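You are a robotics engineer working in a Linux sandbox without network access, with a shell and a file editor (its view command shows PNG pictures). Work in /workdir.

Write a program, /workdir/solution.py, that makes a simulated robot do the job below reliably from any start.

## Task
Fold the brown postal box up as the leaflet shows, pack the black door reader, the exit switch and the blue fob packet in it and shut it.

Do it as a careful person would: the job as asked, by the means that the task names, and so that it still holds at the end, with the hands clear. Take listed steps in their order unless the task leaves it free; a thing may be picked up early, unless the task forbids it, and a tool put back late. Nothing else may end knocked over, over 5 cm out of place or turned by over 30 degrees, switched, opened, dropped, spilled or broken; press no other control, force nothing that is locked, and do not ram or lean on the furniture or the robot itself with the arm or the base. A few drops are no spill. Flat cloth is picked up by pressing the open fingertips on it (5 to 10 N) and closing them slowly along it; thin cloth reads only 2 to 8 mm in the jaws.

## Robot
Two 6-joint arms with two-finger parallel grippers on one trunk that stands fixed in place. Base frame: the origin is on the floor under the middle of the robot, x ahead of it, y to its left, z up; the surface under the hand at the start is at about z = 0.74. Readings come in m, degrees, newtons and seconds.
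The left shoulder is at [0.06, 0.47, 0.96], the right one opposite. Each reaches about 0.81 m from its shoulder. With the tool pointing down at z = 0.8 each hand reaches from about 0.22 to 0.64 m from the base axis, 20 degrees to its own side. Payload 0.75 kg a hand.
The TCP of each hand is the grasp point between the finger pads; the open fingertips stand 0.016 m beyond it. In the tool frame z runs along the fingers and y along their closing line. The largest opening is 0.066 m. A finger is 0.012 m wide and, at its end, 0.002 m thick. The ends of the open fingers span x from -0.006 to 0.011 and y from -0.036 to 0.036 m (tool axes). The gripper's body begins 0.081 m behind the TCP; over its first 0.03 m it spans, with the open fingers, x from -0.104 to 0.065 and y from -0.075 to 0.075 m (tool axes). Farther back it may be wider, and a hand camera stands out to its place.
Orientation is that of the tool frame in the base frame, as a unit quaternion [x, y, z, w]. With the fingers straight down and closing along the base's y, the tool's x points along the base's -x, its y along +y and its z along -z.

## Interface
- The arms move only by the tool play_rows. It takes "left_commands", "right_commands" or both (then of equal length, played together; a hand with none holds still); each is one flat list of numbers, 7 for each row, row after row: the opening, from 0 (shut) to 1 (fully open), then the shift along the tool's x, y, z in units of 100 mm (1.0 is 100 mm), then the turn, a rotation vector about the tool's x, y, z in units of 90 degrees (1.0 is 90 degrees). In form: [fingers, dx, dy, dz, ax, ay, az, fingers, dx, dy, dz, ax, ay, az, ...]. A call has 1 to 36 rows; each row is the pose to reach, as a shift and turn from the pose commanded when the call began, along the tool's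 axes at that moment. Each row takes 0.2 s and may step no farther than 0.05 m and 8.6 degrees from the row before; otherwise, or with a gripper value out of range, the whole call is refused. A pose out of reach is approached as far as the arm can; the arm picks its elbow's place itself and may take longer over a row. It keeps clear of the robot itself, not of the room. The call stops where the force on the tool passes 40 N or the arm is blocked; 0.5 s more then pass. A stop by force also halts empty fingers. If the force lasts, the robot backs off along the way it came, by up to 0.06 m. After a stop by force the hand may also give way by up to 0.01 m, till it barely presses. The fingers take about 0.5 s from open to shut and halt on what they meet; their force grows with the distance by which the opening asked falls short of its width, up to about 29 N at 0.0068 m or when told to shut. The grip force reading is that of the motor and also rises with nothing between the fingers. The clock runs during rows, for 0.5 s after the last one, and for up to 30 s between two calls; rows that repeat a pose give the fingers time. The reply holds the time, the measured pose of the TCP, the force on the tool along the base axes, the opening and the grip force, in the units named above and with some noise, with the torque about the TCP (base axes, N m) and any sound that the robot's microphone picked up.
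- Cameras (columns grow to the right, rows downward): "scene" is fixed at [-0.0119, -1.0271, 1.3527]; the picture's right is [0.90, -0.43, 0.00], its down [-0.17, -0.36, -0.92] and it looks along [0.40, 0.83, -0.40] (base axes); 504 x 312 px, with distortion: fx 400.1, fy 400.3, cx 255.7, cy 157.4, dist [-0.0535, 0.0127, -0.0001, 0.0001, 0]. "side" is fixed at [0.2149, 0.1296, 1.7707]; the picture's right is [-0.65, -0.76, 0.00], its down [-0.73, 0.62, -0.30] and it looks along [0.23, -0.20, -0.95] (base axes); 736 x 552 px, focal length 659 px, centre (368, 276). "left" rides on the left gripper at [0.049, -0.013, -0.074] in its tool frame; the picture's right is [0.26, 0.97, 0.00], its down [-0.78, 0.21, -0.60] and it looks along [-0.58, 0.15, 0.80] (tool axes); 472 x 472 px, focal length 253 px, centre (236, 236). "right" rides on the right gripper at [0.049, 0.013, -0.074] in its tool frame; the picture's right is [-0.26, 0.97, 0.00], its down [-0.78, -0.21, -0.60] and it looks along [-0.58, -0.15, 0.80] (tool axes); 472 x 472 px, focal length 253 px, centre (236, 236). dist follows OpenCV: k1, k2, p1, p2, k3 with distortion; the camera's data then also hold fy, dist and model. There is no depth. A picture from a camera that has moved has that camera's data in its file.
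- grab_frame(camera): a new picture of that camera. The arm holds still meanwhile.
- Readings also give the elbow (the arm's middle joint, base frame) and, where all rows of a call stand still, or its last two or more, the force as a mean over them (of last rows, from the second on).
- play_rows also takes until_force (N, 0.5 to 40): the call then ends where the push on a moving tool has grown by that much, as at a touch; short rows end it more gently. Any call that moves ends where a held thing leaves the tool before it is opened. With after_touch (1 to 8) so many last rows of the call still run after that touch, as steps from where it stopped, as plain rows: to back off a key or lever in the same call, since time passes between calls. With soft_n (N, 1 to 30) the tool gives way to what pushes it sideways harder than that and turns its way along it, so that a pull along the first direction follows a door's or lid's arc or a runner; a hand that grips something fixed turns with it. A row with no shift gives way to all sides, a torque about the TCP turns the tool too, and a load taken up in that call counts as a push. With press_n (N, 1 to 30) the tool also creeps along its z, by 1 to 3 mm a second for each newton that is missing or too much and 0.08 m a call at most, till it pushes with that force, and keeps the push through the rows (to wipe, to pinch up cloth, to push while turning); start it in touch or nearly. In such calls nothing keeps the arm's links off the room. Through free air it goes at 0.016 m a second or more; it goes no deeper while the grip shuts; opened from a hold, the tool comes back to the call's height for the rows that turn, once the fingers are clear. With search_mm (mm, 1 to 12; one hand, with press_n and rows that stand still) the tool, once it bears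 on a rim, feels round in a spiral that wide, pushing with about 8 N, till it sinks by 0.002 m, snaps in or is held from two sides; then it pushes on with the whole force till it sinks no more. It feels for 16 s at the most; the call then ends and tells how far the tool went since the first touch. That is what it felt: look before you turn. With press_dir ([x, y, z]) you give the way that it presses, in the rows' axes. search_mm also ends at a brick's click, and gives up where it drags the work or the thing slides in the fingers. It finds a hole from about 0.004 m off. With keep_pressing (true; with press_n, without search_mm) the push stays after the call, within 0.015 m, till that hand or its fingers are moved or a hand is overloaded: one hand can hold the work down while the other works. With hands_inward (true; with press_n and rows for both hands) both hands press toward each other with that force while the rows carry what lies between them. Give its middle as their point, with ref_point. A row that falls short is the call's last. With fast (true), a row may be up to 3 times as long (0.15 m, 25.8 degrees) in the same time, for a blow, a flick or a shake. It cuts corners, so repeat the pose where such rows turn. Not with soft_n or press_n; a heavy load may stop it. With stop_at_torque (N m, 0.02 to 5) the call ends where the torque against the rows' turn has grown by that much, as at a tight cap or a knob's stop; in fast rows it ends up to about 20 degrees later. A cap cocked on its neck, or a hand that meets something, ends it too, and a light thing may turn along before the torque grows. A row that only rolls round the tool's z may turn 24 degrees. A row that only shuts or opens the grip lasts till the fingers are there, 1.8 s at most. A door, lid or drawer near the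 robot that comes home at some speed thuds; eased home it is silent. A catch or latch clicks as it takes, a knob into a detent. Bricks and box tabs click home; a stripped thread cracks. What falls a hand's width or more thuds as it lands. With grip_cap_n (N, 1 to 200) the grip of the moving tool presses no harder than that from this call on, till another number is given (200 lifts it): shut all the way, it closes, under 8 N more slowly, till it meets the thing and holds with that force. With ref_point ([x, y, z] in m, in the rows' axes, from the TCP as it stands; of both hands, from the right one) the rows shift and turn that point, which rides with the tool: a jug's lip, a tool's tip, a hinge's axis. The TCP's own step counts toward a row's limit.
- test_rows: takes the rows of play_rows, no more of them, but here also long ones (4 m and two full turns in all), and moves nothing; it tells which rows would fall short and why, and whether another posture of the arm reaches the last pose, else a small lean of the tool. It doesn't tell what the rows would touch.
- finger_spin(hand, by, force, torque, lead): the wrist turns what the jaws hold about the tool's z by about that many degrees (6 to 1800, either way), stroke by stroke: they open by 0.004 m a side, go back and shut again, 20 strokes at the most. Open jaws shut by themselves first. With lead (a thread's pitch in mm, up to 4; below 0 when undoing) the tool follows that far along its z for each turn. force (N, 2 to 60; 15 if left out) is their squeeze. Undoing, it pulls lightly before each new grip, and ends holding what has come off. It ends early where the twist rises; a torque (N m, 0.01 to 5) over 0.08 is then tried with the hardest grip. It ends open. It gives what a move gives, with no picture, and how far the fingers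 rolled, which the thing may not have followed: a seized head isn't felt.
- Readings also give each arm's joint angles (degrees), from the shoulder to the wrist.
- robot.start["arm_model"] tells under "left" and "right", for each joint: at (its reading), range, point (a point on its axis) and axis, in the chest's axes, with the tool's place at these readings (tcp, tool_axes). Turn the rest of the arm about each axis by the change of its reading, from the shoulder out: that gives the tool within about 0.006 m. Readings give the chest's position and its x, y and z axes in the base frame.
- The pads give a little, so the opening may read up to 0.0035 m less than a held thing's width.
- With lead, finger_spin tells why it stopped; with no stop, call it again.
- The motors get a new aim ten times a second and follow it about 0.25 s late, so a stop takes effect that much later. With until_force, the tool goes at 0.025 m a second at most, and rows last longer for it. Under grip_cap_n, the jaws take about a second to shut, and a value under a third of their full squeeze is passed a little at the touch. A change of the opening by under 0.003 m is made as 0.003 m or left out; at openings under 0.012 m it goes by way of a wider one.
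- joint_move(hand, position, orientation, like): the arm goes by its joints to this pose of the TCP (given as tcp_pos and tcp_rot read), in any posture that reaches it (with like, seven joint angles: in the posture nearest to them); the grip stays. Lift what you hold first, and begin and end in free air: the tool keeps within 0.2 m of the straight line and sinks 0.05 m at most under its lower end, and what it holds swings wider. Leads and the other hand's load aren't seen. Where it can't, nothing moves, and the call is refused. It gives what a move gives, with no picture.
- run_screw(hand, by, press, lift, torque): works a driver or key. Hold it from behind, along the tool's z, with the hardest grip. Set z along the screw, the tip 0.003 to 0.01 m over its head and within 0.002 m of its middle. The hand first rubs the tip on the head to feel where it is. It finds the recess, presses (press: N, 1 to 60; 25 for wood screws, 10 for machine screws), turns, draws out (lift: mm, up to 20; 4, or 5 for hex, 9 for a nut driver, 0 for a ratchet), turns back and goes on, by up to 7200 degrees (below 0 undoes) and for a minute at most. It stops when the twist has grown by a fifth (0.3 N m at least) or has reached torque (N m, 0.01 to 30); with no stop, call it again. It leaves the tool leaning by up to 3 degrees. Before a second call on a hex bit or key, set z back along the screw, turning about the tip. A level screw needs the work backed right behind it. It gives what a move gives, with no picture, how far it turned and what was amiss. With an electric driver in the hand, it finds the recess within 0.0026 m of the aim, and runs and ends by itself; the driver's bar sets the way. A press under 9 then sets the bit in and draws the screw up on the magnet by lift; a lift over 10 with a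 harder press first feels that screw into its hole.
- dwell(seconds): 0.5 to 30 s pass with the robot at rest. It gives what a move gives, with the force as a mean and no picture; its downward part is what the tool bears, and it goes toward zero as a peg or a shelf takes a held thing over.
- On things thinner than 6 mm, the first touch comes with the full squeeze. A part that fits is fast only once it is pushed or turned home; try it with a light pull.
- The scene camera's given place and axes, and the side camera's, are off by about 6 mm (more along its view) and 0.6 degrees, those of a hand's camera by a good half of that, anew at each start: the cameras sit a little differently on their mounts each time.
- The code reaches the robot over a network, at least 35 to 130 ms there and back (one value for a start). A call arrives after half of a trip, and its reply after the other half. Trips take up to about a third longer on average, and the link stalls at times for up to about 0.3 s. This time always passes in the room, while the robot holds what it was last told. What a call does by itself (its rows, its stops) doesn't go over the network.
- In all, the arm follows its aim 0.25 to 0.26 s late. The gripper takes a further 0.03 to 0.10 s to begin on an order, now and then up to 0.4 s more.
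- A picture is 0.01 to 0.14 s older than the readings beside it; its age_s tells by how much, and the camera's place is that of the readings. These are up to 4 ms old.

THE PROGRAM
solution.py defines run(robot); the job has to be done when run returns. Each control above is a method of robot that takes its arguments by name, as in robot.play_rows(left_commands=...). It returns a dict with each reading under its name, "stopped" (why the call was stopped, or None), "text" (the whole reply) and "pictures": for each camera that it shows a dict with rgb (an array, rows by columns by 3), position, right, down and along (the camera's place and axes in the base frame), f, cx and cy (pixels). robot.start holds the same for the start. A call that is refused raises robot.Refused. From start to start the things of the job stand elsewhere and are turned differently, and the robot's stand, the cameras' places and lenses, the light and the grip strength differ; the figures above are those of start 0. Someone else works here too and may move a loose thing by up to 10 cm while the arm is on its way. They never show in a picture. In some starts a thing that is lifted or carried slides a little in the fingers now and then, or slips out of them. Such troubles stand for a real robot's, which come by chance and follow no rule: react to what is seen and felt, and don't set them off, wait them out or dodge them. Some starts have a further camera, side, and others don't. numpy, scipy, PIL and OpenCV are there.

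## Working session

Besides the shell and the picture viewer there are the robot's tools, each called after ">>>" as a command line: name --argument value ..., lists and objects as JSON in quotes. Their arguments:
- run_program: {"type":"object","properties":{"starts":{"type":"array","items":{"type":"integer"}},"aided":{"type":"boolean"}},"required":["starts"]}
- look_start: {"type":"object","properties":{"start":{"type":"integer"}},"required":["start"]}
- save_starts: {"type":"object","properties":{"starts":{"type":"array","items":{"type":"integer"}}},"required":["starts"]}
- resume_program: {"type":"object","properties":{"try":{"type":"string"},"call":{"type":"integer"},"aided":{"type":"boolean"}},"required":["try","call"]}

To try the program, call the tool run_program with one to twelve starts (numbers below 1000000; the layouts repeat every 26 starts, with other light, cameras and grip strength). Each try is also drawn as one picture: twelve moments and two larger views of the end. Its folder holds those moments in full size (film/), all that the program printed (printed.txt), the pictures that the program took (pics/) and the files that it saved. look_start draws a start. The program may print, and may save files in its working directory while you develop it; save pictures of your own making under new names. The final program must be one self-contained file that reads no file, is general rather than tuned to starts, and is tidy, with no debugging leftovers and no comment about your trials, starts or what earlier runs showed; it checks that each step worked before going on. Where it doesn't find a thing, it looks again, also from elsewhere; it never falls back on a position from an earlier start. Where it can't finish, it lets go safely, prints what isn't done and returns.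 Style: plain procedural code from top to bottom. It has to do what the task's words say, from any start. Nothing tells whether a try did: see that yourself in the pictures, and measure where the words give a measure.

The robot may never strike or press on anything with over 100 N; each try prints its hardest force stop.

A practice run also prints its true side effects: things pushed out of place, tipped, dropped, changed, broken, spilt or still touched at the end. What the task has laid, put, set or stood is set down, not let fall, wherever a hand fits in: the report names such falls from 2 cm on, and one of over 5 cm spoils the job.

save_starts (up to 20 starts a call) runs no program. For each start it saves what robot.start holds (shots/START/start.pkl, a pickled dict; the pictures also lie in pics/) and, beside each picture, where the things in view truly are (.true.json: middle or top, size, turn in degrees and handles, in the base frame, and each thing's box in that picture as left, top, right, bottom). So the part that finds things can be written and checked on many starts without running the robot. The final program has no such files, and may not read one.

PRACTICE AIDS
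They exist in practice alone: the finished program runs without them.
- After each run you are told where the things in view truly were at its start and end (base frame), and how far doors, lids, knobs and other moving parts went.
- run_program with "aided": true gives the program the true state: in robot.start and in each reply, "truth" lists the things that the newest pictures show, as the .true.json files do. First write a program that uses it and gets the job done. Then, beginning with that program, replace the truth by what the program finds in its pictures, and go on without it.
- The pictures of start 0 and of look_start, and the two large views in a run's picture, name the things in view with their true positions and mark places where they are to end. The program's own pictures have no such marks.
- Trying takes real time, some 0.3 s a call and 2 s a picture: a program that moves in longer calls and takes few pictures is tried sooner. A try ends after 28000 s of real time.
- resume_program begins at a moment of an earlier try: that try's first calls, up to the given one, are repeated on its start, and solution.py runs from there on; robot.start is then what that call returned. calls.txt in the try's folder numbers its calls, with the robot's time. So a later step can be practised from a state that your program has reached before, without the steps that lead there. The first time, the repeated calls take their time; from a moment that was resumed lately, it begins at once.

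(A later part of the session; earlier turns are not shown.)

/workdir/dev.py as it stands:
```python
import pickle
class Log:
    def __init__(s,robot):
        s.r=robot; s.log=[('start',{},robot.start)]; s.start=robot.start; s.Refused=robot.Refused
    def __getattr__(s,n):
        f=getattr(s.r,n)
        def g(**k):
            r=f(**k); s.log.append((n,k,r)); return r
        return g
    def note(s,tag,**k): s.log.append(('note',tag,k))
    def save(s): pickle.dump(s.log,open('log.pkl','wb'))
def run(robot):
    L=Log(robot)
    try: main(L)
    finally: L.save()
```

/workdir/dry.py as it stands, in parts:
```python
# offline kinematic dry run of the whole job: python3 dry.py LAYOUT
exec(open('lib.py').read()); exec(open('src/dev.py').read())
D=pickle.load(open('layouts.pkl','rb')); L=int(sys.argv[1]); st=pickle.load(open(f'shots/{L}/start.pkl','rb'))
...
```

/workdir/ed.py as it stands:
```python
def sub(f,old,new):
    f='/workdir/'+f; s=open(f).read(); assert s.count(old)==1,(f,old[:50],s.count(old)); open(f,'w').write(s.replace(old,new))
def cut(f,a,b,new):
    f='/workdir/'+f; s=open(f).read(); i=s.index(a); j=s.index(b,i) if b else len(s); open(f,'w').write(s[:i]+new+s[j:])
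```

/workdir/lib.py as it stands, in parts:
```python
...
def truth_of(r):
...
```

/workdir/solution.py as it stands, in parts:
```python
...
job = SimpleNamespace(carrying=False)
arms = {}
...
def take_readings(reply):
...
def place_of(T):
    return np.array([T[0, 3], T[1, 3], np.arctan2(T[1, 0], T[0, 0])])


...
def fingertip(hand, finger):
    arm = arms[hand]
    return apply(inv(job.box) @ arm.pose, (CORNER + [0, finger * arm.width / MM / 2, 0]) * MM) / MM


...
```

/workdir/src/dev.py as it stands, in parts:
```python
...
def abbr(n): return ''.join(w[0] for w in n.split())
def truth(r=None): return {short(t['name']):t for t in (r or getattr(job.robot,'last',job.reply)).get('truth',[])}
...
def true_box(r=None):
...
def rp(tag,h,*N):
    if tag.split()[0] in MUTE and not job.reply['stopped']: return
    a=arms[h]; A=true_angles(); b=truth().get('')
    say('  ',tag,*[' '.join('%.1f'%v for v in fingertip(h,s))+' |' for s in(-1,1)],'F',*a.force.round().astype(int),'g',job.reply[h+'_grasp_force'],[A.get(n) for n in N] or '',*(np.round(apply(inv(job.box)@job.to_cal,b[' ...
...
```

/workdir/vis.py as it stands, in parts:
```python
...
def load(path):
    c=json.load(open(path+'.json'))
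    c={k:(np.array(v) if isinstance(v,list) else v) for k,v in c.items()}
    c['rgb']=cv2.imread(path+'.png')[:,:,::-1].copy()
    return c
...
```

```bash
cd /workdir; tail -n 32 runs/059_start57/out.txt | cut -c1-190; echo; tail -n 62 runs/059_start60/out.txt | cut -c1-190
```

```text
[189] MARK s1 t=321
[196]    held 76.9 36.5 21.1 | 72.2 38.2 21.1 | F -3 3 2 g 2.2 [153.7, 83.8] 0 1 1  
[201] see l [389 208   0] err [ 1.1 -0.7 -0.2] fs=95(83) ffe=88(91) q 190 0.81  
[208]    held -80.1 46.8 23.3 | -75.3 48.4 23.3 | F 1 -1 0 g 0.9 [155.3, 84.5] 1 0 2  
[212] see l [390 209   0] err [-0.3  0.   0. ] nfe=88(92) q 277 0.79  
[218]    held -76.8 -49.2 23.7 | -81.5 -47.5 23.8 | F 2 -2 0 g 0.9 [154.3, 85.5] 0 0 2  
[222] see l [389 209   0] err [-0.4 -0.1  0. ] nbe=88(91) q 341 0.98  
[228]    held 72.6 -38.8 22.3 | 77.6 -37.1 22.3 | F -3 1 0 g 3.0 [152.7, 83.3] 1 0 2  
[233] see l [392 209   0] err [ 1.1 -0.3 -0.2] fbe=88(90) q 234 1.00  
[234] MARK s2 t=469
[252] see l [395 200  -1] err [ 1.6 -1.3 -0.3] iw=14(20) q 311 0.97  
[263]    held 1.2 7.8 96.9 | 1.8 73.8 97.4 | F -2 2 1 g 0.0 [15.2] -1 2 1 ('gap', 13) 
[267] see l [400 209   2] err [5.8 6.4 2.4] fw=32(15) iw=-71(21) fs=92(86) q 108 0.65 DISAGREES 
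[270] see l [397 228   1] err [ 2.6 25.3  1.2] fw=48(15) iw=-102 fs=91(86) q 243 0.63 DISAGREES 
[273] see l [397 227   1] err [ 2.7 25.   1. ] fw=48(15) iw=-104 fs=91(86) q 274 0.67 DISAGREES 
[273] Traceback (most recent call last):
  File "solution.py", line 1430, in run
    main(L)
    ~~~~^^^
  File "solution.py", line 1437, in main
    steps_from(0)
    ~~~~~~~~~~^^^
  File "solution.py", line 1421, in steps_from
    if step(): break
       ~~~~^^
  File "solution.py", line 1115, in raise_front_wall
    survey('left', {'front wall': 46, 'inner wall': job.angles['inner wall']})
    ~~~~~~^^^^^^^^^^^^^^^^^^^^^^^^^^^^^^^^^^^^^^^^^^^^^^^^^^^^^^^^^^^^^^^^^^^^
  File "solution.py", line 748, in survey
    raise Trouble('the box is not to be seen')
<run_path>.Trouble: the box is not to be seen


[418]    lowered -15.1 -442.8 14.7 | -71.8 -448.0 14.3 | F 1 0 2 g 0.0  -2 -1 1  
[419]    touched -14.1 -442.1 7.4 | -72.0 -447.5 6.9 | F -8 -6 27 g 3.0  -2 -1 1  
[421]    gripped -18.4 -441.5 14.4 | -61.9 -445.7 13.7 | F 0 0 1 g 9.8  -2 -1 1  
[426] good es [409.  78. 805.] err [-0. -1. -0.] 1 q 0.86
[426]    carried 53.1 15.2 71.8 | 9.4 15.2 71.7 | F 2 2 -2 g 10.3  -2 -1 1  
[428]    set down 54.3 18.0 8.8 | 10.6 17.9 8.6 | F -3 -3 9 g 10.0  -2 -1 1  
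[433] good es [411.  81. 743.] err [ 0. -1. -0.] -1 q 1.00
[433] packed exit switch seen [33. 23. 90.] true [34. 25. 12.] (-89.0, 0)
[433] MARK s8 t=896
[437] good fp [ 255. -389.  748.] err [ 4. -0.  1.] 0 q 0.91
[440] good fp [ 255. -391.  748.] err [ 4. -3.  1.] 0 q 0.94
[444] good fp [ 255. -391.  748.] err [ 4. -2.  1.] 0 q 0.92
[445]    lowered -98.7 -449.1 14.0 | -155.2 -454.1 14.2 | F 0 0 1 g 0.0  -1 -1 1  
[446] STOP stopped in row 4 (right hand): the force on the tool passed its limit at 45 N (the readings are from after the
[446]    touched -98.2 -448.0 7.7 | -154.9 -453.2 7.4 | F -1 0 4 g 0.2  -1 -1 1  
[448]    gripped -102.4 -454.5 17.0 | -145.9 -459.0 16.7 | F 0 0 -1 g 11.7  -1 -1 1  
[453] good fp [350.  83. 801.] err [1. 2. 0.] -1 q 0.69
[453]    carried -6.9 11.8 70.4 | -50.6 12.0 70.3 | F 0 0 -1 g 12.7  -1 -1 1  
[455]    set down -3.9 5.3 11.6 | -47.6 5.9 11.5 | F -3 -3 10 g 12.2  -1 -1 1  
[460] good fp [353.  74. 743.] err [0. 0. 1.] 0 q 0.93
[460] packed fob packet seen [-25.  16.  90.] true [-24.  17.  11.] (-90.0, 0)
[460] MARK s9 t=937
[464] see l [378  58   0] err [ 1.4  1.2 -0.1] q 294 1.00  
[470]    over 40.1 -18.5 102.3 | 40.1 -18.5 102.3 | F 1 1 2 g 20.7 [None, 50.2, None, 98.3, 74.3] -1 -2 1  
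[478]    tuck -36.5 17.2 85.0 | -36.0 82.0 72.7 | F -2 3 0 g 0.1 [90.9, 79.8, 90.4, 98.1, 67.8] 6 -15 1  
[479]    tuck -38.1 3.7 77.1 | -37.0 68.5 64.8 | F -2 2 1 g 0.1 [91.0, 79.9, 90.4, None, 67.4] 6 -15 1  
[480]    tuck -38.2 1.2 70.8 | -37.1 66.1 58.5 | F -2 3 1 g 0.0 [91.0, 79.9, 90.4, None, 67.4] 6 -14 1  
[481]    tuck -36.3 1.8 67.8 | -35.8 66.5 55.0 | F -1 1 4 g 0.1 [90.9, 81.0, 90.4, None, 64.4] 6 -14 1  
[484]    pressed -30.8 26.1 54.4 | -30.9 91.6 54.1 | F -2 5 24 g 0.1 [90.5, 88.3, 90.4, None, 2.7] 7 -13 1  
[490] see l [383  40   4] err [-1.6 21.7 -3.5] l=-4(52) lf=88(24) q 256 0.99  
[491] AGAIN shut the box
[495] see l [382  41   4] err [ 1.3 22.4  3.3] l=-4(52) lf=88(24) q 238 0.96  
[501] JUMP door reader [389.  -5. 752.] [413.   9. 752.] -165.0 0
[501]    over 55.5 -19.4 141.3 | 55.5 -19.4 141.3 | F -6 -14 30 g 19.8 [None, 62.2, 88.0, 99.0, 24.4] 15 9 1  
[509]    tuck -30.3 21.0 86.5 | -30.5 85.4 74.0 | F -1 4 3 g 0.1 [65.8, 55.4, None, None, 121.3] 10 14 2  
[510]    tuck -32.5 5.2 80.4 | -32.4 69.7 67.5 | F -3 3 3 g 0.0 [63.2, 46.1, 84.9, None, 106.4] 6 19 1  
[511]    tuck -32.1 3.3 75.0 | -32.0 67.8 62.1 | F -3 5 4 g 0.1 [63.2, 46.9, 84.9, None, None] 6 19 1  
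[512]    tuck -32.0 1.6 71.1 | -31.8 66.0 57.8 | F 0 2 5 g 0.0 [62.9, 47.9, 84.9, None, None] 6 19 1  
[515]    pressed -38.1 34.5 31.6 | -37.8 100.2 33.9 | F 1 1 0 g 0.2 [62.5, 46.5, 84.9, None, None] 7 20 2  
[521] see l [389  61  22] err [-8.3 20.4 -3.2] l=7(47) lf=88(69) nw=94(85) q 174 0.79  
[522] AGAIN shut the box
[526] see l [389  61  22] err [-5.2 22.   3.5] l=8(47) lf=88(69) nw=94(85) q 182 0.78  
[532]    over 52.1 -27.3 145.8 | 52.1 -27.3 145.8 | F -2 -10 25 g 20.2 [None, 62.8, 85.4, 98.3, 69.0] 8 4 1  
[539]    tuck -33.0 20.6 85.9 | -32.9 85.4 73.9 | F -2 2 0 g 0.0 [55.9, 49.5, 84.8, 98.2, None] 6 27 1  
[540]    tuck -33.9 7.4 78.5 | -33.3 72.2 66.2 | F -2 3 1 g 0.0 [55.8, 45.3, 84.8, 98.2, None] 5 28 1  
[541]    tuck -33.7 5.3 71.5 | -33.2 70.2 59.3 | F -2 2 0 g 0.1 [56.0, 45.3, 84.8, 98.2, None] 5 28 1  
[542]    tuck -33.2 4.6 67.5 | -32.8 69.3 54.7 | F 1 -1 1 g 0.1 [56.0, 45.3, 84.8, 98.2, None] 5 28 1  
[545]    pressed -32.5 30.8 48.2 | -32.4 96.8 49.2 | F -2 3 20 g 0.1 [53.9, 45.3, None, 98.2, None] 5 29 1  
[551] see l [384  91  27] err [-7.1 20.8  3.4] iw=90(85) l=7(45) lf=88(68) nw=94(85) q 166 0.78  
[552] AGAIN shut the box
[552] Traceback (most recent call last):
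  File "solution.py", line 1430, in run
    main(L)
    ~~~~^^^
  File "solution.py", line 1437, in main
    steps_from(0)
    ~~~~~~~~~~^^^
  File "solution.py", line 1423, in steps_from
    else: raise Trouble(name)
          ^^^^^^^^^^^^^^^^^^^
<run_path>.Trouble: shut the box
```

```bash
cd /workdir; head -n 26 runs/059_start57/out.txt | cut -c1-170; echo; head -n 52 runs/059_start60/out.txt | grep -v good | cut -c1-170; cat tr.py vw.py; ls runs/059_start62/pics | head -30; cat runs/059_start57/calls.txt | sed -n 250,266p | cut -c1-150
```

```text
[18] cal 82/234/0.2 82/92/0.6 81/339/0.5 81/92/0.6 [344.1 147.2   0.6] off [-6.  -2.7  0.6]
[26] see l [380 203   1] err [ 1.3 -0.7 -0. ] q 196 1.00  
[59] cal 82/257/0.2 82/93/0.5 82/161/0.5 80/125/0.5 82/79/0.6 82/333/0.5 82/95/0.6 82/195/0.7 76/238/0.7 82/135/0.9 [380.7 206.7   1.4] off [-4.7  0.6  0.7]
[59] MARK s0 t=98
[76] see l [372 205   1] err [ 0.7  0.  -0.1] fs=14(15) q 442 1.00  
[96] see l [372 206   2] err [ 0.   0.4 -0.2] ns=2(0) q 472 1.00  
[118] see l [377 206   1] err [ 0.2  0.4 -0.2] ns=2(0) q 458 0.99  
[135] see l [380 208   1] err [ 0.1  0.4 -0.3] ns=3(0) q 472 1.00  
[153] see l [385 208   1] err [-0.2  0.4  0. ] ns=18(15) q 514 0.99  
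[169]    held -7.7 33.8 12.4 | 58.3 33.4 12.8 | F 7 1 12 g 0.2 [159.3] -3 -1 1  
[173] see l [384 207   2] err [ 1.3 -0.5  0. ] fs=95(94) ffe=-40(-40) fbe=-35(-40) q 144 0.99  
[184]    held -51.6 33.4 16.3 | 14.4 34.6 16.3 | F 0 -3 10 g 0.2 [157.6] 3 0 1  
[188] see l [387 208   0] err [ 0.8  0.1 -0.1] ns=93(94) nfe=-38(-38) q 296 1.00  
[189] MARK s1 t=321
[196]    held 76.9 36.5 21.1 | 72.2 38.2 21.1 | F -3 3 2 g 2.2 [153.7, 83.8] 0 1 1  
[201] see l [389 208   0] err [ 1.1 -0.7 -0.2] fs=95(83) ffe=88(91) q 190 0.81  
[208]    held -80.1 46.8 23.3 | -75.3 48.4 23.3 | F 1 -1 0 g 0.9 [155.3, 84.5] 1 0 2  
[212] see l [390 209   0] err [-0.3  0.   0. ] nfe=88(92) q 277 0.79  
[218]    held -76.8 -49.2 23.7 | -81.5 -47.5 23.8 | F 2 -2 0 g 0.9 [154.3, 85.5] 0 0 2  
[222] see l [389 209   0] err [-0.4 -0.1  0. ] nbe=88(91) q 341 0.98  
[228]    held 72.6 -38.8 22.3 | 77.6 -37.1 22.3 | F -3 1 0 g 3.0 [152.7, 83.3] 1 0 2  
[233] see l [392 209   0] err [ 1.1 -0.3 -0.2] fbe=88(90) q 234 1.00  
[234] MARK s2 t=469
[252] see l [395 200  -1] err [ 1.6 -1.3 -0.3] iw=14(20) q 311 0.97  
[263]    held 1.2 7.8 96.9 | 1.8 73.8 97.4 | F -2 2 1 g 0.0 [15.2] -1 2 1 ('gap', 13) 
[267] see l [400 209   2] err [5.8 6.4 2.4] fw=32(15) iw=-71(21) fs=92(86) q 108 0.65 DISAGREES 

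[18] cal 82/257/0.2 82/100/0.5 82/304/0.4 79/95/0.4 [346.8  50.5  -0.7] off [-3.2  0.7 -0.7]
[26] see l [390 197   0] err [-1.3 -0.3  0.1] q 242 0.98  
[59] cal 82/301/0.2 82/100/0.5 82/193/0.5 82/122/0.5 82/104/0.7 82/307/0.6 82/94/0.6 82/192/0.6 82/220/0.6 82/127/0.7 [391.4 195.6  -0.2] off [-1.3 -1.  -0.5]
[59] MARK s0 t=103
[78] see l [385 195   0] err [0.8 1.2 0. ] fs=14(15) q 451 1.00  
[97] see l [396 193  -1] err [-0.1  1.3 -0. ] ns=20(15) q 524 0.97  
[116]    held -13.0 34.0 15.1 | 53.0 33.3 15.2 | F 8 -1 12 g 0.3 [159.6] -2 -1 1  
[120] see l [395 193   0] err [1.5 1.3 0. ] fs=96(95) ffe=-41(-41) fbe=-35(-41) ns=20(15) q 162 0.99  
[131]    held -53.7 35.3 16.0 | 12.3 36.4 15.7 | F -3 -1 10 g 0.0 [158.5] 3 -1 1  
[135] see l [398 193  -1] err [0.7 1.1 0. ] ns=95(94) nfe=-39(-39) nbe=-35(-40) q 315 0.97  
[136] MARK s1 t=241
[146]    held 78.8 36.6 23.2 | 73.9 38.3 23.1 | F -4 3 1 g 2.4 [152.8, 84.5] 0 0 2  
[151] see l [401 194  -1] err [1.3 0.5 0.1] ffe=88(90) q 223 0.86  
[158]    held -81.0 48.0 24.1 | -76.6 49.5 24.1 | F 1 -2 0 g 3.1 [150.9, 88.1] -3 0 2  
[163] see l [399 196  -1] err [0.3 0.9 0. ] nfe=88(89) q 318 0.92  
[169]    held -76.1 -49.4 23.5 | -80.5 -47.9 23.6 | F 2 -2 -2 g 2.3 [153.8, 85.7] -1 -1 2  
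[173] see l [398 196  -1] err [0.1 1.5 0.1] nbe=88(91) q 322 0.94  
[179]    held 74.3 -42.2 22.0 | 78.0 -41.0 22.0 | F -2 -2 1 g 23.5 [151.5, 85.1] 4 -1 3  
[183] see l [399 198  -1] err [1.4 1.2 0. ] fbe=88(90) q 252 1.00  
[184] MARK s2 t=393
[203] see l [401 192  -1] err [ 0.9  1.3 -0. ] iw=17(21) q 297 0.93  
[213]    held -1.6 7.0 92.6 | -1.6 72.5 93.2 | F -2 3 1 g 0.8 [77.9] -1 0 1 ('gap', 10) 
[217] see l [402 193  -1] err [1.1 0.9 0.1] fw=43(43) iw=26(22) q 178 1.00  
[217] MARK s3 t=466
[220]    roll -9.2 57.0 40.9 | -9.4 81.8 26.7 | F 0 1 7 g 1.2 [90.5, 83.0, 40.7, 89.0, 90.1] -1 0 1  
[221]    roll -6.2 46.0 11.7 | -6.0 81.4 11.6 | F -3 2 4 g 0.6 [90.5, 97.6, 47.7, 90.0, 90.0] -1 0 1  
[222]    roll -5.5 64.9 10.9 | -5.5 81.3 10.8 | F 2 -3 -2 g 15.7 [88.9, 76.4, 92.9, 90.0, 89.6] -1 0 2  
[224]    drag -5.7 66.5 10.8 | -5.6 81.6 10.7 | F 1 -5 12 g 13.1 [89.0, 74.2, 96.7, 90.0, 89.6] -1 0 1  
[225]    drag -5.7 66.6 10.7 | -5.6 81.7 10.6 | F 2 -4 20 g 12.4 [89.0, 74.1, 97.0, 90.0, 89.6] -1 0 1  
[226]    drag -5.8 66.8 10.3 | -5.7 81.9 10.2 | F 2 -4 22 g 12.3 [89.0, 73.9, 97.4, 90.0, 89.6] -1 0 1  
[227]    drag -6.3 66.6 8.5 | -6.2 81.7 8.4 | F 6 -7 22 g 13.1 [89.1, 73.6, 97.9, 90.0, 89.6] -1 0 1  
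[234] see l [400 194  -1] err [ 0.3  1.1 -0. ] fw=90(90) wt=90(79) iw=90(100) q 274 1.00  
[236] heard click, click
[238]    seat -0.1 78.1 50.9 | -0.1 78.1 50.9 | F 2 -2 26 g 20.7 [89.5, 94.9, 84.2] 0 -1 2  
[239] MARK s4 t=518
[246] see l [387 173   0] err [0.7 1.3 0.2] q 268 1.00  
[263] see r [383 174  -1] err [ 0.7 -0.6 -0. ] fw=17(15) q 494 1.00  
[280] see r [384 177  -1] err [-0.2 -0.3  0.1] nw=16(15) q 625 1.00  
[296] see r [385 179  -1] err [ 0.4 -0.1  0.1] lf=14(14) q 425 1.00  
[296] MARK bent t=636
[314]    held 53.9 -236.8 16.4 | -12.1 -237.3 16.3 | F 0 0 1 g 0.1 [157.1] 2 -2 2  
[318] see r [387 177  -2] err [-0.2  0.   0.3] fw=99(98) q 132 1.00  
[330]    held 8.1 -230.6 12.5 | -55.3 -249.1 13.0 | F -3 0 3 g 0.0 [158.2] -2 0 2  
[334] see r [386 177   0] err [0.3 0.3 0.1] nw=95(95) q 129 1.00  
[341]    held 27.0 -262.2 27.6 | 25.9 -198.6 45.0 | F 1 -3 3 g 0.1 [126.9] -1 0 2 ('gap', 13) 
[345] see r [386 178   0] err [0.3 1.2 0.2] lf=75(74) q 116 0.99  
[346] MARK s5 t=730
[356]    lid up -85.2 -154.7 96.0 | -87.8 -154.7 96.0 | F -5 -9 1 g 9.5 [None, 9.8, 90.7, 74.4] 0 -2 1  
[362] see r [387 176   0] err [ 0.2  0.5 -0.1] bw=14(14) q 178 1.00  
[365]    upright 0.4 -56.8 178.3 | 0.2 -9.6 224.4 | F -4 -6 -1 g 0.0 [90.5, 10.4, None, 98.3, 74.4] -1 0 1  
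[373] see l [388 177   0] err [0.4 1.6 0. ] bw=41 q 302 0.99  
[373] MARK s6 t=792
import pickle,sys,glob
d=sys.argv[1]; a,b=int(sys.argv[2]),int(sys.argv[3]); names=sys.argv[4:]
d=glob.glob(f'runs/{d}*')[0]
L=pickle.load(open(d+'/log.pkl','rb'))
n=int(open(d+'/solution.py').read().split('\nN0 = ')[1].split()[0]) if '\nN0 = ' in open(d+'/solution.py').read() else 0
for k,arg,r in L[1:]:
    if k=='note': continue
    n+=1
    if a<=n<=b:
        T={''.join(w[0] for w in t['name'].replace('brown postal box','').replace('right','near').replace('left','far').replace('lid wing','wing').split()):t for t in r.get('truth',[])}
        print(n,k[:4],[T.get(x,{}).get('now') for x in names],T.get('',{}).get('centre'),T.get('',{}).get('yaw'),'L',r.get('left_wrist_force',''),r.get('left_grip_width',''),'R',r.get('right_wrist_force',''),(r.get('stopped') or '')[:60])
# python3 vw.py run:n ... : fitted (red) and true (blue) outlines
exec(open('lib.py').read())
ims=[]
for a in sys.argv[1:]:
    d,n=a.split(':')
    for r in notes(d+'*','fit_box'):
        if r['n']!=int(n): continue
        S=unpack(r); B,A,T=truth_of(r); job.angles={p:job.angles.get(p,0) for p in PANELS if p!='base'}
        place,ang,ok=fit_box(S,r['expected'],r['steps'])
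        for s in S:
            back=inv(camera_of(s)); im=pic(s,box_solids(back@place,ang))
            if B is not None: dots(im,outline_of(s,box_solids(back@B,{**job.angles,**r['expected'],**A}),2)[1],1,(255,0,0))
            cv2.putText(im,a,(5,465),0,.5,(255,255,255)); ims.append(im)
sheet(ims,min(4,len(ims)))
000_left.json
000_left.png
000_right.json
000_right.png
000_scene.json
000_scene.png
000_side.json
000_side.png
004_left.json
004_left.png
008_left.json
008_left.png
012_left.json
012_left.png
017_right.json
017_right.png
021_right.json
021_right.png
032_left.json
032_left.png
042_left.json
042_left.png
047_left.json
047_left.png
051_left.json
051_left.png
055_left.json
055_left.png
058_left.json
058_left.png
250 505.1 s play_rows
251 505.8 s play_rows
252 505.9 s grab_frame
253 508.4 s play_rows
254 510.1 s play_rows
255 511.1 s play_rows
256 515.5 s play_rows
257 516.2 s play_rows
258 517.0 s play_rows
259 524.4 s play_rows
260 526.5 s dwell
261 528.5 s dwell
262 530.6 s dwell
263 532.6 s dwell
264 536.5 s play_rows
265 540.6 s play_rows
266 541.4 s play_rows
```

```bash
cd /workdir; cat lib.py; python3 - <<'E'
from ed import *
sub('src/dev.py',"""    if tag.split()[0] in MUTE and not job.reply['stopped']: return
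""","""    if tag.split()[0] in MUTE and not job.reply['stopped']: tag='#'+tag
""")
E
cat > tf.py <<'E'
# python3 tf.py 059_start57 a b hand names... : fingertips in the true box frame, call by call
exec(open('lib.py').read())
d=glob.glob(f'runs/{sys.argv[1]}*')[0]; a,b=int(sys.argv[2]),int(sys.argv[3]); h={'l':'left','r':'right'}[sys.argv[4]]; names=sys.argv[5:]
L=pickle.load(open(d+'/log.pkl','rb')); src=open(d+'/solution.py').read()
n=int(src.split('\nN0 = ')[1].split()[0]) if '\nN0 = ' in src else 0
st=[r for k,t,r in L if k=='note' and 'state' in r]
job.reply=L[0][2]
r=([r for r in st if r['n']<=a] or st)[-1]; j,A=pickle.loads(r['state']); vars(job).update(j); arms.update(A)
for k,arg,r in L[1:]:
    if k=='note': continue
    n+=1
    if a<=n<=b and k!='grab_frame':
        take_readings(r); B=true_box(r)
        if B is not None: job.box=job.to_cal@B
        T={abbr(k):t for k,t in truth(r).items()}
        print(n,k[:2],*[' '.join('%.1f'%v for v in fingertip(h,s))+' |' for s in(-1,1)],'F',*arms[h].force.round().astype(int),'g',r[h+'_grasp_force'],[T.get(x,{}).get('now',T.get(x,{}).get('centre')) for x in names],(place_of(job.box)*[1000,1000,57.3]).round(),(r.get('stopped') or '')[:40])
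E
python3 tf.py 059_start57 77 150 l ns; python3 tf.py 059_start57 253 264 l fw iw
```

```text
import pickle,sys,glob
exec(''.join(open(f).read() for f in sorted(glob.glob('/workdir/src/[a-z]_*.py'))))
np.set_printoptions(precision=2,suppress=True,linewidth=190)
def logof(n): return pickle.load(open(sorted(glob.glob(f"/workdir/runs/{n:03d}*" if isinstance(n,int) else f"/workdir/runs/{n}"))[0]+'/log.pkl','rb'))
def state(n,name=None):
    m=[r for k,t,r in logof(n) if k=='note' and t=='mark' and name in(None,r['name'])][-1]
    j,a=pickle.loads(m['state']); vars(job).update(j); arms.update(a)
def shots_of(n):
    out=[]
    for k,a,r in logof(n):
        if k=='note': continue
        if 'left_tcp_pos' in r: take_readings(r)
        if k=='grab_frame':
            c=a['camera']; s=shot_of(r['pictures'][c],c if c in HANDS else None); s.truth=r.get('truth'); s.name=c; out.append(s)
    return out
def canvas(shot,k=3): return cv2.resize(shot.rgb[...,::-1].astype(np.uint8),None,fx=k,fy=k,interpolation=cv2.INTER_CUBIC)
def dots(im,at,k=3,col=(0,0,255),r=1):
    for u,v in at*k:
        if abs(u)<1e4 and abs(v)<1e4: cv2.circle(im,(int(u),int(v)),r,col,-1)
def rect(s,cam,x0,x1,y0,y1,z,k,grid=10):
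    xs=x0+(np.arange(int((x1-x0)*k))+.5)/k; ys=y1-(np.arange(int((y1-y0)*k))+.5)/k
    Xg,Yg=np.meshgrid(xs,ys); uv=(pixels(s,apply(inv(cam),np.stack([Xg,Yg,0*Xg+z],-1)*MM))-.5).astype(np.float32)
    im=cv2.remap(s.rgb[...,::-1].astype(np.uint8),uv[...,0],uv[...,1],cv2.INTER_CUBIC)
    for x in range(int(np.ceil(x0/grid))*grid,int(x1),grid):
        for y in range(int(np.ceil(y0/grid))*grid,int(y1),grid): cv2.circle(im,(int((x-x0)*k),int((y1-y)*k)),2,(0,0,255),-1)
        cv2.putText(im,str(x),(int((x-x0)*k)-14,14),0,.4,(255,255,255))
    for y in range(int(np.ceil(y0/grid))*grid,int(y1),grid): cv2.putText(im,str(y),(0,int((y1-y)*k)+4),0,.4,(255,255,255))
    return im
def notes(n,tag): return [r for k,t,r in logof(n) if k=='note' and t==tag]
def unpack(r):
    j,a=pickle.loads(r['state']); vars(job).update(j); arms.update(a); out=[]
    for d in r.get('shots') or [r['shot']]:
        s=SimpleNamespace(**d); s.rgb=s.rgb.astype(np.float32); s.light=s.rgb.max(2); out.append(s)
    return out
def pic(s,solids=None,k=1):
    im=cv2.resize((np.nan_to_num(s.rgb[...,::-1])*140).clip(0,255).astype(np.uint8),None,fx=k,fy=k,interpolation=cv2.INTER_CUBIC)
    if solids: dots(im,outline_of(s,solids,2)[1],k)
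    return im
def sheet(ims,cols,f='/tmp/a.png'):
    ims=ims+[ims[0]*0]*(-len(ims)%cols); cv2.imwrite(f,np.vstack([np.hstack(ims[i:i+cols]) for i in range(0,len(ims),cols)]))
def _short(n): return n.replace('brown postal box','').strip().replace('right','near').replace('left','far').replace('lid wing','wing').replace('black ','').replace('blue ','')
def ab(n): return ''.join(w[0] for w in n.split())
def truth_of(r):
    T={_short(t['name']):t for t in r['truth']}; A={n:t['now'] for n,t in T.items() if 'now' in t and n in PANELS}
    P,Q=[],[]; F=folded({**job.angles,**A})
    for n,t in T.items():
        if n=='': P.append([0,0]); Q.append(t['centre'][:2])
        if n in('front wall','back wall','near side','far side','lid','lid flap','wall top','inner wall'):
            P.append(apply(F[n],np.array([*PANELS[n][1],1.5])*MM)[:2]); Q.append(t['pivot'][:2])
    if len(P)<3 or not hasattr(job,'to_cal'): return None,A,T
    P,Q=np.array(P,float),np.array(Q,float)
    p,q=P-P.mean(0),Q-Q.mean(0); yaw=np.arctan2((p[:,0]*q[:,1]-p[:,1]*q[:,0]).sum(),(p*q).sum())
    return job.to_cal@standing(*(Q.mean(0)-rot('z',np.degrees(yaw))[:2,:2]@P.mean(0)),yaw),A,TTraceback (most recent call last):
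  File "/workdir/tf.py", line 13, in <module>
    take_readings(r); B=true_box(r)
                        ^^^^^^^^
NameError: name 'true_box' is not defined. Did you mean: 'shut_box'?
Traceback (most recent call last):
  File "/workdir/tf.py", line 13, in <module>
    take_readings(r); B=true_box(r)
                        ^^^^^^^^
NameError: name 'true_box' is not defined. Did you mean: 'shut_box'?
```

```bash
cd /workdir; python3 - <<'E'
from ed import *
sub('tf.py',"B=true_box(r)","B,_,TT=truth_of(r)")
sub('tf.py',"job.box=job.to_cal@B","job.box=B")
sub('tf.py',"T={abbr(k):t for k,t in truth(r).items()}","T={ab(k):t for k,t in TT.items()}")
E
python3 tf.py 059_start57 80 148 l ns; python3 tf.py 059_start57 253 264 l fw iw
```

```text
80 pl -143.5 -0.7 -2.0 | -78.5 -0.3 1.3 | F 3 2 13 g 0.0 [0.0] [371. 205.   1.] 
81 pl -143.5 -0.7 -2.0 | -78.5 -0.3 1.3 | F 1 2 13 g 0.1 [0.0] [371. 205.   1.] 
82 pl -143.5 -0.7 -2.0 | -78.4 -0.3 1.3 | F 1 2 13 g 0.1 [0.0] [371. 205.   1.] 
83 pl -143.5 -0.7 -2.0 | -78.4 -0.3 1.3 | F 0 3 13 g 0.1 [0.0] [371. 205.   1.] 
84 pl -138.8 0.2 -1.7 | -80.3 -0.1 1.1 | F -2 3 14 g 9.2 [0.1] [367. 206.   2.] 
85 pl -138.8 0.3 -1.6 | -80.3 0.0 1.3 | F -3 2 12 g 9.1 [0.1] [367. 206.   2.] 
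86 pl -138.7 -0.4 3.7 | -84.6 -0.5 1.4 | F -4 2 12 g 9.1 [6.1] [369. 206.   2.] 
87 pl -122.2 -0.7 7.1 | -94.7 -0.5 2.5 | F -1 1 1 g 0.1 [0.4] [372. 206.   2.] 
88 pl -104.8 -7.2 13.9 | -104.8 -7.2 13.9 | F 0 0 -2 g 18.7 [0.4] [372. 206.   2.] 
89 pl -137.0 -8.8 19.3 | -72.4 -8.9 9.5 | F 1 0 -2 g 0.1 [0.4] [372. 206.   2.] 
90 pl -134.7 -10.5 69.4 | -69.8 -11.1 61.7 | F 0 0 -2 g 0.0 [0.4] [372. 206.   2.] 
92 pl -136.1 -8.8 86.7 | -71.2 -9.4 78.9 | F 1 0 -1 g 0.0 [0.4] [372. 206.   2.] 
93 jo -137.0 -8.2 85.1 | -72.1 -8.8 77.0 | F 0 1 1 g 0.1 [0.4] [372. 206.   2.] 
94 pl -67.6 118.5 180.1 | -2.2 118.2 178.9 | F 1 0 -2 g 0.1 [0.4] [372. 206.   2.] 
95 pl -67.5 118.4 180.3 | -2.1 118.1 179.1 | F 0 0 -1 g 0.0 [0.4] [372. 206.   2.] 
97 pl -147.7 5.0 3.8 | -82.4 4.3 6.7 | F 1 0 1 g 0.1 [0.4] [372. 206.   2.] 
98 pl -142.9 2.4 8.3 | -77.5 2.3 11.5 | F 0 0 -3 g 0.0 [0.4] [372. 206.   2.] 
99 pl -142.8 0.6 9.0 | -77.4 0.7 12.4 | F -1 0 -2 g 0.0 [0.4] [372. 206.   2.] 
100 pl -142.8 0.1 -1.8 | -78.1 0.4 1.6 | F 2 0 15 g 0.1 [0.4] [372. 206.   2.] 
101 pl -142.8 0.1 -1.8 | -78.1 0.4 1.6 | F 2 1 16 g 0.1 [0.4] [372. 206.   2.] 
102 pl -142.8 0.0 -1.8 | -78.1 0.3 1.6 | F 2 1 16 g 0.2 [0.4] [372. 206.   2.] 
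103 pl -142.8 0.0 -1.8 | -78.1 0.3 1.6 | F 2 1 17 g 0.1 [0.4] [372. 206.   2.] 
104 pl -138.8 0.6 -1.7 | -81.6 0.4 1.2 | F -2 2 18 g 8.8 [0.5] [370. 206.   2.] 
105 pl -138.7 0.6 -1.6 | -81.5 0.4 1.2 | F -4 4 18 g 8.9 [0.5] [370. 206.   2.] 
106 pl -138.7 0.5 3.4 | -81.7 0.4 1.1 | F -4 4 18 g 8.5 [6.7] [370. 206.   2.] 
107 pl -137.5 0.7 11.0 | -82.8 0.3 1.4 | F -7 4 14 g 8.8 [14.7] [372. 205.   2.] 
108 pl -107.8 2.8 14.0 | -84.2 3.0 3.9 | F -2 2 0 g 0.0 [0.1] [376. 206.   2.] 
109 dw -95.2 1.0 8.8 | -95.2 1.0 8.8 | F -1 0 0 g 18.7 [0.1] [376. 206.   2.] 
110 pl -100.7 -6.9 17.6 | -100.7 -6.9 17.6 | F 0 0 -1 g 18.6 [0.1] [376. 206.   2.] 
111 pl -130.7 -7.8 32.2 | -70.3 -8.2 5.7 | F 1 0 -1 g 0.0 [0.1] [376. 206.   2.] 
112 pl -130.8 -11.3 82.3 | -69.9 -12.6 57.0 | F 1 0 -2 g 0.0 [0.1] [376. 206.   2.] 
114 pl -132.1 -10.0 94.1 | -71.1 -11.4 68.8 | F 0 -1 -1 g 0.1 [0.1] [376. 206.   2.] 
115 jo -132.9 -9.1 92.4 | -72.1 -10.4 66.8 | F 0 1 1 g 0.0 [0.1] [376. 206.   2.] 
116 pl -73.0 117.3 179.3 | -7.0 117.7 178.2 | F 2 -1 0 g 0.2 [0.1] [377. 206.   2.] 
117 pl -73.0 117.4 179.3 | -7.0 117.8 178.2 | F 2 -1 0 g 0.0 [0.1] [377. 206.   2.] 
119 pl -147.6 5.7 3.5 | -81.7 5.1 6.1 | F 1 0 2 g 0.1 [0.1] [376. 206.   2.] 
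120 pl -145.1 0.8 6.9 | -79.2 0.4 10.0 | F 0 1 -2 g 0.0 [0.1] [376. 206.   2.] 
121 pl -143.7 1.3 8.8 | -77.8 0.9 12.1 | F 0 0 -2 g 0.0 [0.1] [376. 206.   2.] 
122 pl -142.6 1.5 -2.0 | -76.7 2.2 1.3 | F 0 0 24 g 0.0 [0.1] [376. 206.   2.] 
123 pl -138.7 1.4 -1.9 | -78.3 1.8 1.1 | F -4 1 24 g 9.5 [0.1] [373. 206.   2.] 
124 pl -138.5 1.4 -1.8 | -78.4 1.9 1.0 | F -7 1 27 g 8.7 [0.2] [373. 206.   2.] 
125 pl -138.5 1.4 2.8 | -78.7 1.8 0.9 | F -5 -1 26 g 8.8 [5.9] [373. 206.   2.] 
126 pl -118.8 1.0 7.2 | -79.2 1.8 1.3 | F 1 -3 20 g 0.1 [0.3] [372. 206.   2.] 
127 pl -79.9 2.9 1.5 | -79.9 2.9 1.5 | F 3 -4 14 g 0.1 [0.3] [362. 213.   2.] 
128 dw -79.7 2.7 1.4 | -79.7 2.7 1.4 | F 1 -4 16 g 0.0 [0.3] [362. 213.   2.] 
129 pl -84.7 2.1 2.8 | -84.7 2.1 2.8 | F 0 0 -2 g 0.0 [0.3] [359. 214.   2.] 
130 pl -138.9 0.2 27.6 | -82.0 1.9 1.4 | F -6 2 21 g 0.0 [0.3] [377. 208.   1.] 
131 pl -140.9 1.3 63.5 | -80.7 2.5 37.2 | F 0 0 -3 g 0.0 [0.3] [380. 207.   1.] 
133 pl -69.4 115.5 184.3 | -3.7 116.6 184.4 | F 2 -1 -2 g 0.0 [0.3] [380. 207.   1.] 
134 pl -69.5 115.6 184.3 | -3.8 116.7 184.4 | F 1 -1 -1 g 0.1 [0.3] [380. 207.   1.] 
136 pl -144.8 3.2 8.7 | -79.2 3.0 12.3 | F 0 0 1 g 0.0 [0.3] [380. 207.   1.] 
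137 pl -144.2 2.2 8.3 | -78.5 2.0 11.6 | F -1 2 1 g 0.1 [0.3] [380. 207.   1.] 
138 pl -143.7 -0.2 8.3 | -78.1 -0.9 11.7 | F -1 2 1 g 0.1 [0.3] [380. 207.   1.] 
139 pl -144.0 1.2 9.0 | -78.4 0.5 12.4 | F 1 -1 -1 g 0.0 [0.3] [380. 207.   1.] 
140 pl -145.2 2.3 -2.0 | -80.2 2.2 0.9 | F 2 -1 23 g 0.0 [0.3] [380. 208.   1.] 
141 pl -138.8 2.1 -1.9 | -80.3 2.0 0.9 | F -1 1 24 g 8.5 [0.2] [377. 208.   1.] 
142 pl -138.7 2.2 -2.1 | -80.2 2.1 0.8 | F -2 1 34 g 8.6 [0.1] [377. 208.   1.] 
143 pl -138.5 2.3 2.9 | -80.2 2.1 1.0 | F -7 3 24 g 8.5 [6.0] [377. 208.   1.] 
144 pl -137.3 1.6 10.9 | -80.4 1.6 1.2 | F -9 3 28 g 8.7 [15.6] [377. 208.   1.] 
145 pl -131.0 2.1 25.1 | -80.4 1.9 1.6 | F -12 3 29 g 9.4 [34.3] [378. 208.   1.] 
146 dw -130.8 2.2 25.2 | -80.2 1.9 1.6 | F -12 2 30 g 9.4 [34.4] [378. 208.   1.] 
147 pl -131.3 2.0 25.5 | -81.8 1.9 2.3 | F -6 -1 12 g 6.0 [33.9] [379. 208.   1.] 
148 pl -140.1 2.4 28.9 | -83.3 2.1 1.9 | F -8 3 18 g 0.0 [15.2] [383. 208.   1.] 
253 pl -36.2 127.3 185.0 | 29.8 128.6 185.3 | F 2 0 -1 g 0.1 [0.0, None] [394. 201.  -0.] 
254 pl -36.2 126.9 185.0 | 29.7 127.9 185.3 | F 2 -1 -1 g 0.0 [0.0, None] [394. 201.  -0.] 
255 pl -36.2 126.9 185.1 | 29.7 128.1 185.4 | F 2 -2 -1 g 0.0 [0.0, None] [394. 201.  -0.] 
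256 pl 0.1 124.6 27.6 | 0.2 186.6 4.9 | F 0 -1 1 g 0.0 [0.0, 20.4] [394. 201.  -0.] 
257 pl 0.8 124.7 26.6 | 1.1 186.6 3.9 | F 2 -1 -2 g 0.1 [0.0, 20.4] [394. 201.  -0.] 
258 pl 2.4 125.9 28.5 | 2.9 187.9 5.8 | F 2 0 -2 g 0.1 [0.0, 20.4] [394. 201.  -0.] 
259 pl 2.0 6.7 96.5 | 2.8 72.7 97.0 | F -2 2 0 g 0.0 [15.2, 20.8] [394. 202.  -0.] 
260 dw 2.3 6.3 96.7 | 3.1 72.3 97.2 | F -3 1 0 g 0.0 [15.2, 20.8] [394. 202.  -0.] 
261 dw 2.4 6.0 96.8 | 3.2 72.0 97.3 | F -2 1 1 g 0.1 [15.2, 20.8] [394. 202.  -0.] 
262 dw 2.6 5.8 96.8 | 3.5 71.8 97.3 | F -1 1 0 g 0.1 [15.2, 20.8] [394. 202.  -0.] 
263 dw 2.7 5.5 96.9 | 3.6 71.5 97.4 | F -2 2 1 g 0.0 [15.2, 20.8] [394. 202.  -0.] 
264 pl 1.5 98.9 123.6 | 1.9 162.5 105.8 | F 0 0 -2 g 0.0 [15.2, 20.8] [394. 202.  -0.] 
```

```bash
cd /workdir; python3 tf.py 059_start60 465 487 l bw l lf; python3 tf.py 059_start60 465 487 r | cut -c1-70;  python3 tf.py 059_start53 538 560 l bw l lf; python3 vw.py 059_start57:267 059_start57:270 059_start60:490 059_start53:564
```

```text
465 pl -57.6 77.6 61.1 | -57.6 77.6 61.1 | F 0 0 2 g 19.1 [40.4, None, 74.4] [377.  56.   1.] 
466 pl -52.4 81.4 59.5 | -52.4 81.4 59.5 | F 0 0 1 g 19.3 [40.4, None, 74.4] [377.  56.   1.] 
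467 pl -52.1 81.9 49.8 | -52.1 81.9 49.8 | F -2 2 16 g 18.7 [40.4, None, 74.4] [377.  56.   1.] 
468 pl -52.0 81.8 49.8 | -52.0 81.8 49.8 | F -1 2 17 g 18.5 [None, -0.2, 74.4] [377.  57.   1.] 
469 pl -52.0 81.8 49.8 | -52.0 81.8 49.8 | F -2 2 17 g 18.4 [None, -0.2, 74.4] [377.  57.   1.] 
470 pl -52.0 57.7 49.8 | -52.0 57.7 49.8 | F -2 3 18 g 18.7 [None, 50.2, 74.3] [377.  81.   1.] 
471 pl -52.0 82.8 57.3 | -52.0 82.8 57.3 | F 2 -2 -1 g 18.6 [90.5, 50.9, 74.3] [377.  56.   0.] 
472 pl -32.6 44.1 143.5 | -30.3 108.4 131.2 | F -3 6 2 g 0.1 [90.2, 51.9, 74.3] [379.  53.   2.] 
473 pl -30.0 62.9 96.1 | -25.7 127.4 84.0 | F 0 1 2 g 0.0 [85.6, 76.9, 74.3] [381.  32.   5.] 
474 pl -31.1 59.5 95.1 | -25.9 124.1 83.0 | F 0 -1 1 g 0.1 [90.5, 72.3, 74.3] [382.  36.   5.] 
475 pl -31.7 58.3 94.8 | -26.2 123.0 82.8 | F 0 0 1 g 0.1 [90.6, 72.3, 74.3] [383.  37.   5.] 
476 pl -31.9 58.1 94.7 | -26.4 122.8 82.7 | F 0 0 0 g 0.0 [90.6, 76.0, 74.3] [383.  37.   5.] 
477 pl -33.8 53.6 94.3 | -28.2 118.3 82.3 | F 0 1 0 g 0.0 [90.7, 79.7, 68.5] [384.  42.   6.] 
478 pl -39.3 35.8 85.0 | -32.8 100.4 72.7 | F -2 3 0 g 0.1 [90.9, 79.8, 67.8] [385.  43.   6.] 
479 pl -42.1 22.0 77.1 | -35.2 86.5 64.8 | F -2 2 1 g 0.1 [91.0, 79.9, 67.4] [384.  43.   6.] 
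480 pl -42.5 19.1 70.8 | -35.4 83.6 58.5 | F -2 3 1 g 0.0 [91.0, 79.9, 67.4] [385.  44.   6.] 
481 pl -40.6 19.6 67.8 | -34.1 84.0 55.0 | F -1 1 4 g 0.1 [90.9, 81.0, 64.4] [385.  44.   6.] 
482 pl -34.7 38.9 65.4 | -29.0 103.4 52.6 | F 2 -3 -1 g 0.1 [91.0, 82.5, 57.6] [385.  44.   6.] 
483 pl -33.6 42.7 54.4 | -27.7 107.9 54.1 | F -3 4 24 g 0.0 [90.6, 88.2, 2.6] [385.  45.   6.] 
484 dw -33.7 42.5 54.4 | -28.0 107.7 54.1 | F -2 5 24 g 0.1 [90.5, 88.3, 2.7] [385.  45.   5.] 
485 pl -33.6 41.9 54.4 | -28.7 107.7 53.5 | F -2 3 21 g 0.0 [89.5, 89.2, 3.7] [381.  39.   4.] 
486 pl -35.0 46.3 105.9 | -30.1 112.2 106.2 | F 0 -1 -1 g 0.0 [84.9, 72.8, 22.6] [381.  39.   4.] 
487 pl -34.6 27.4 107.4 | -29.9 93.2 107.5 | F -2 -1 -2 g 0.0 [None, 72.3, 22.6] [380.  58.   4.] 
465 pl -58.6 -419.2 220.5 | -57.8 -353.4 221.2 | F 1 0 0 g 0.1 [] [377
466 pl -58.7 -419.3 220.5 | -57.9 -353.5 221.2 | F 2 1 0 g 0.1 [] [377
467 pl -58.9 -419.0 220.3 | -58.1 -353.2 221.0 | F 2 1 0 g 0.1 [] [377
468 pl 40.7 -268.4 137.5 | 40.7 -268.4 137.5 | F 1 1 1 g 20.2 [] [377.
469 pl 39.5 -241.3 110.8 | 39.5 -241.3 110.8 | F -2 -1 1 g 20.2 [] [37
470 pl 41.5 -41.3 102.3 | 41.5 -41.3 102.3 | F 1 1 2 g 20.7 [] [377.  
471 pl 41.4 -17.5 101.0 | 41.4 -17.5 101.0 | F 0 -2 3 g 20.5 [] [377. 
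472 pl 41.4 -17.3 100.0 | 41.4 -17.3 100.0 | F 0 -3 2 g 20.5 [] [379. 
473 pl 37.7 2.8 98.3 | 37.7 2.8 98.3 | F 0 -1 2 g 20.5 [] [381.  32.  
474 pl 17.2 -72.0 53.4 | 17.2 -72.0 53.4 | F -4 -5 8 g 20.4 [] [382.  
475 pl 16.5 -72.1 53.3 | 16.5 -72.1 53.3 | F -2 -6 10 g 21.0 [] [383. 
476 pl 17.1 -71.5 52.6 | 17.1 -71.5 52.6 | F 0 -2 13 g 20.5 [] [383.  
477 pl 17.3 -71.2 52.4 | 17.3 -71.2 52.4 | F -3 -9 19 g 20.7 [] [384. 
478 pl 16.9 -71.3 52.0 | 16.9 -71.3 52.0 | F -4 -7 19 g 20.9 [] [385. 
479 pl 17.4 -70.8 52.2 | 17.4 -70.8 52.2 | F -3 -8 19 g 20.1 [] [384. 
480 pl 17.3 -71.3 52.2 | 17.3 -71.3 52.2 | F -2 -8 18 g 20.0 [] [385. 
481 pl 17.3 -71.1 52.1 | 17.3 -71.1 52.1 | F -1 -6 17 g 20.4 [] [385. 
482 pl 17.5 -70.7 51.8 | 17.5 -70.7 51.8 | F -2 -6 18 g 20.6 [] [385. 
483 pl 17.5 -71.0 50.8 | 17.5 -71.0 50.8 | F 1 -4 15 g 20.6 [] [385.  
484 dw 17.6 -71.1 50.8 | 17.6 -71.1 50.8 | F -1 -4 17 g 20.8 [] [385. 
485 pl 10.2 -112.8 70.4 | 10.2 -112.8 70.4 | F 2 1 -1 g 20.3 [] [381. 
486 pl 8.9 -113.5 70.6 | 8.9 -113.5 70.6 | F 2 2 -1 g 20.4 [] [381.  3
487 pl -90.5 -412.3 212.8 | -87.1 -346.4 212.8 | F 2 2 0 g 0.1 [] [380
538 pl -55.8 83.1 63.8 | -55.8 83.1 63.8 | F 0 0 0 g 19.8 [38.8, None, 70.9] [378.  54.   1.] 
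539 pl -50.5 81.7 61.6 | -50.5 81.7 61.6 | F -1 1 2 g 19.6 [38.8, None, 70.9] [378.  54.   1.] 
540 pl -54.4 79.8 60.8 | -54.4 79.8 60.8 | F 1 -1 0 g 19.6 [38.8, None, 70.9] [378.  54.   1.] 
541 pl -55.6 78.9 51.5 | -55.6 78.9 51.5 | F -2 2 18 g 19.2 [38.8, None, 70.9] [378.  54.   1.] 
542 pl -55.6 78.9 51.4 | -55.6 78.9 51.4 | F -3 5 18 g 20.2 [38.8, None, 70.9] [378.  54.   1.] 
543 pl -55.5 79.0 51.5 | -55.5 79.0 51.5 | F -2 4 13 g 19.8 [38.8, None, 70.9] [378.  54.   1.] 
544 pl -55.5 78.7 51.5 | -55.5 78.7 51.5 | F -2 4 12 g 19.5 [None, -0.8, 70.9] [378.  54.   1.] 
545 pl -55.5 78.7 51.5 | -55.5 78.7 51.5 | F -2 3 11 g 20.0 [None, -0.8, 70.9] [378.  54.   1.] 
546 pl -55.6 79.1 51.5 | -55.6 79.1 51.5 | F -2 3 13 g 20.1 [90.5, 54.0, 70.9] [379.  54.   1.] 
547 pl -55.6 81.0 55.7 | -55.6 81.0 55.7 | F 1 -1 -2 g 20.0 [90.5, 54.3, 70.9] [379.  54.   1.] 
548 pl -33.8 34.9 143.4 | -32.6 99.5 131.0 | F -3 2 0 g 0.1 [90.5, 54.6, 70.9] [379.  54.   1.] 
549 pl -32.7 34.5 94.6 | -32.4 99.1 82.2 | F 1 1 2 g 0.1 [90.5, 69.1, 70.9] [379.  54.   1.] 
550 pl -32.9 34.0 93.9 | -32.6 98.7 81.5 | F 0 0 2 g 0.1 [90.5, 69.3, 70.9] [379.  54.   1.] 
551 pl -33.0 34.2 93.8 | -32.7 98.8 81.4 | F 0 -1 1 g 0.6 [90.5, 69.4, 70.9] [379.  54.   1.] 
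552 pl -35.4 18.8 85.2 | -34.3 83.4 72.8 | F -1 3 2 g 0.6 [90.3, 71.4, 74.2] [378.  54.   1.] 
553 pl -35.4 8.4 76.5 | -34.2 73.2 64.4 | F -2 5 2 g 1.1 [90.3, 74.4, 94.3] [378.  55.   1.] 
554 pl -34.4 5.4 69.9 | -33.5 70.3 57.7 | F 0 4 2 g 0.7 [89.7, 78.9, 99.7] [378.  54.   1.] 
555 pl -35.0 4.3 64.6 | -34.0 69.1 52.0 | F 0 1 3 g 0.4 [90.0, 81.6, 104.1] [379.  55.   1.] 
556 pl -34.1 19.0 65.5 | -33.1 83.8 53.0 | F 2 -2 0 g 0.5 [90.5, 81.8, 95.7] [379.  57.   1.] 
557 pl -35.7 24.3 47.3 | -34.6 89.8 47.4 | F -2 2 18 g 0.1 [88.0, 94.5, 85.3] [379.  57.   1.] 
558 dw -35.6 23.7 47.3 | -34.5 89.2 47.6 | F -1 2 16 g 0.1 [87.6, 94.9, 84.8] [379.  57.   1.] 
559 pl -35.6 23.7 47.3 | -34.5 89.2 47.6 | F -1 2 17 g 0.0 [87.5, 95.0, 84.7] [379.  57.   1.] 
560 pl -35.3 24.5 105.1 | -34.0 90.3 105.4 | F 0 0 -2 g 0.1 [87.6, 94.9, 84.8] [379.  57.   1.] 
```

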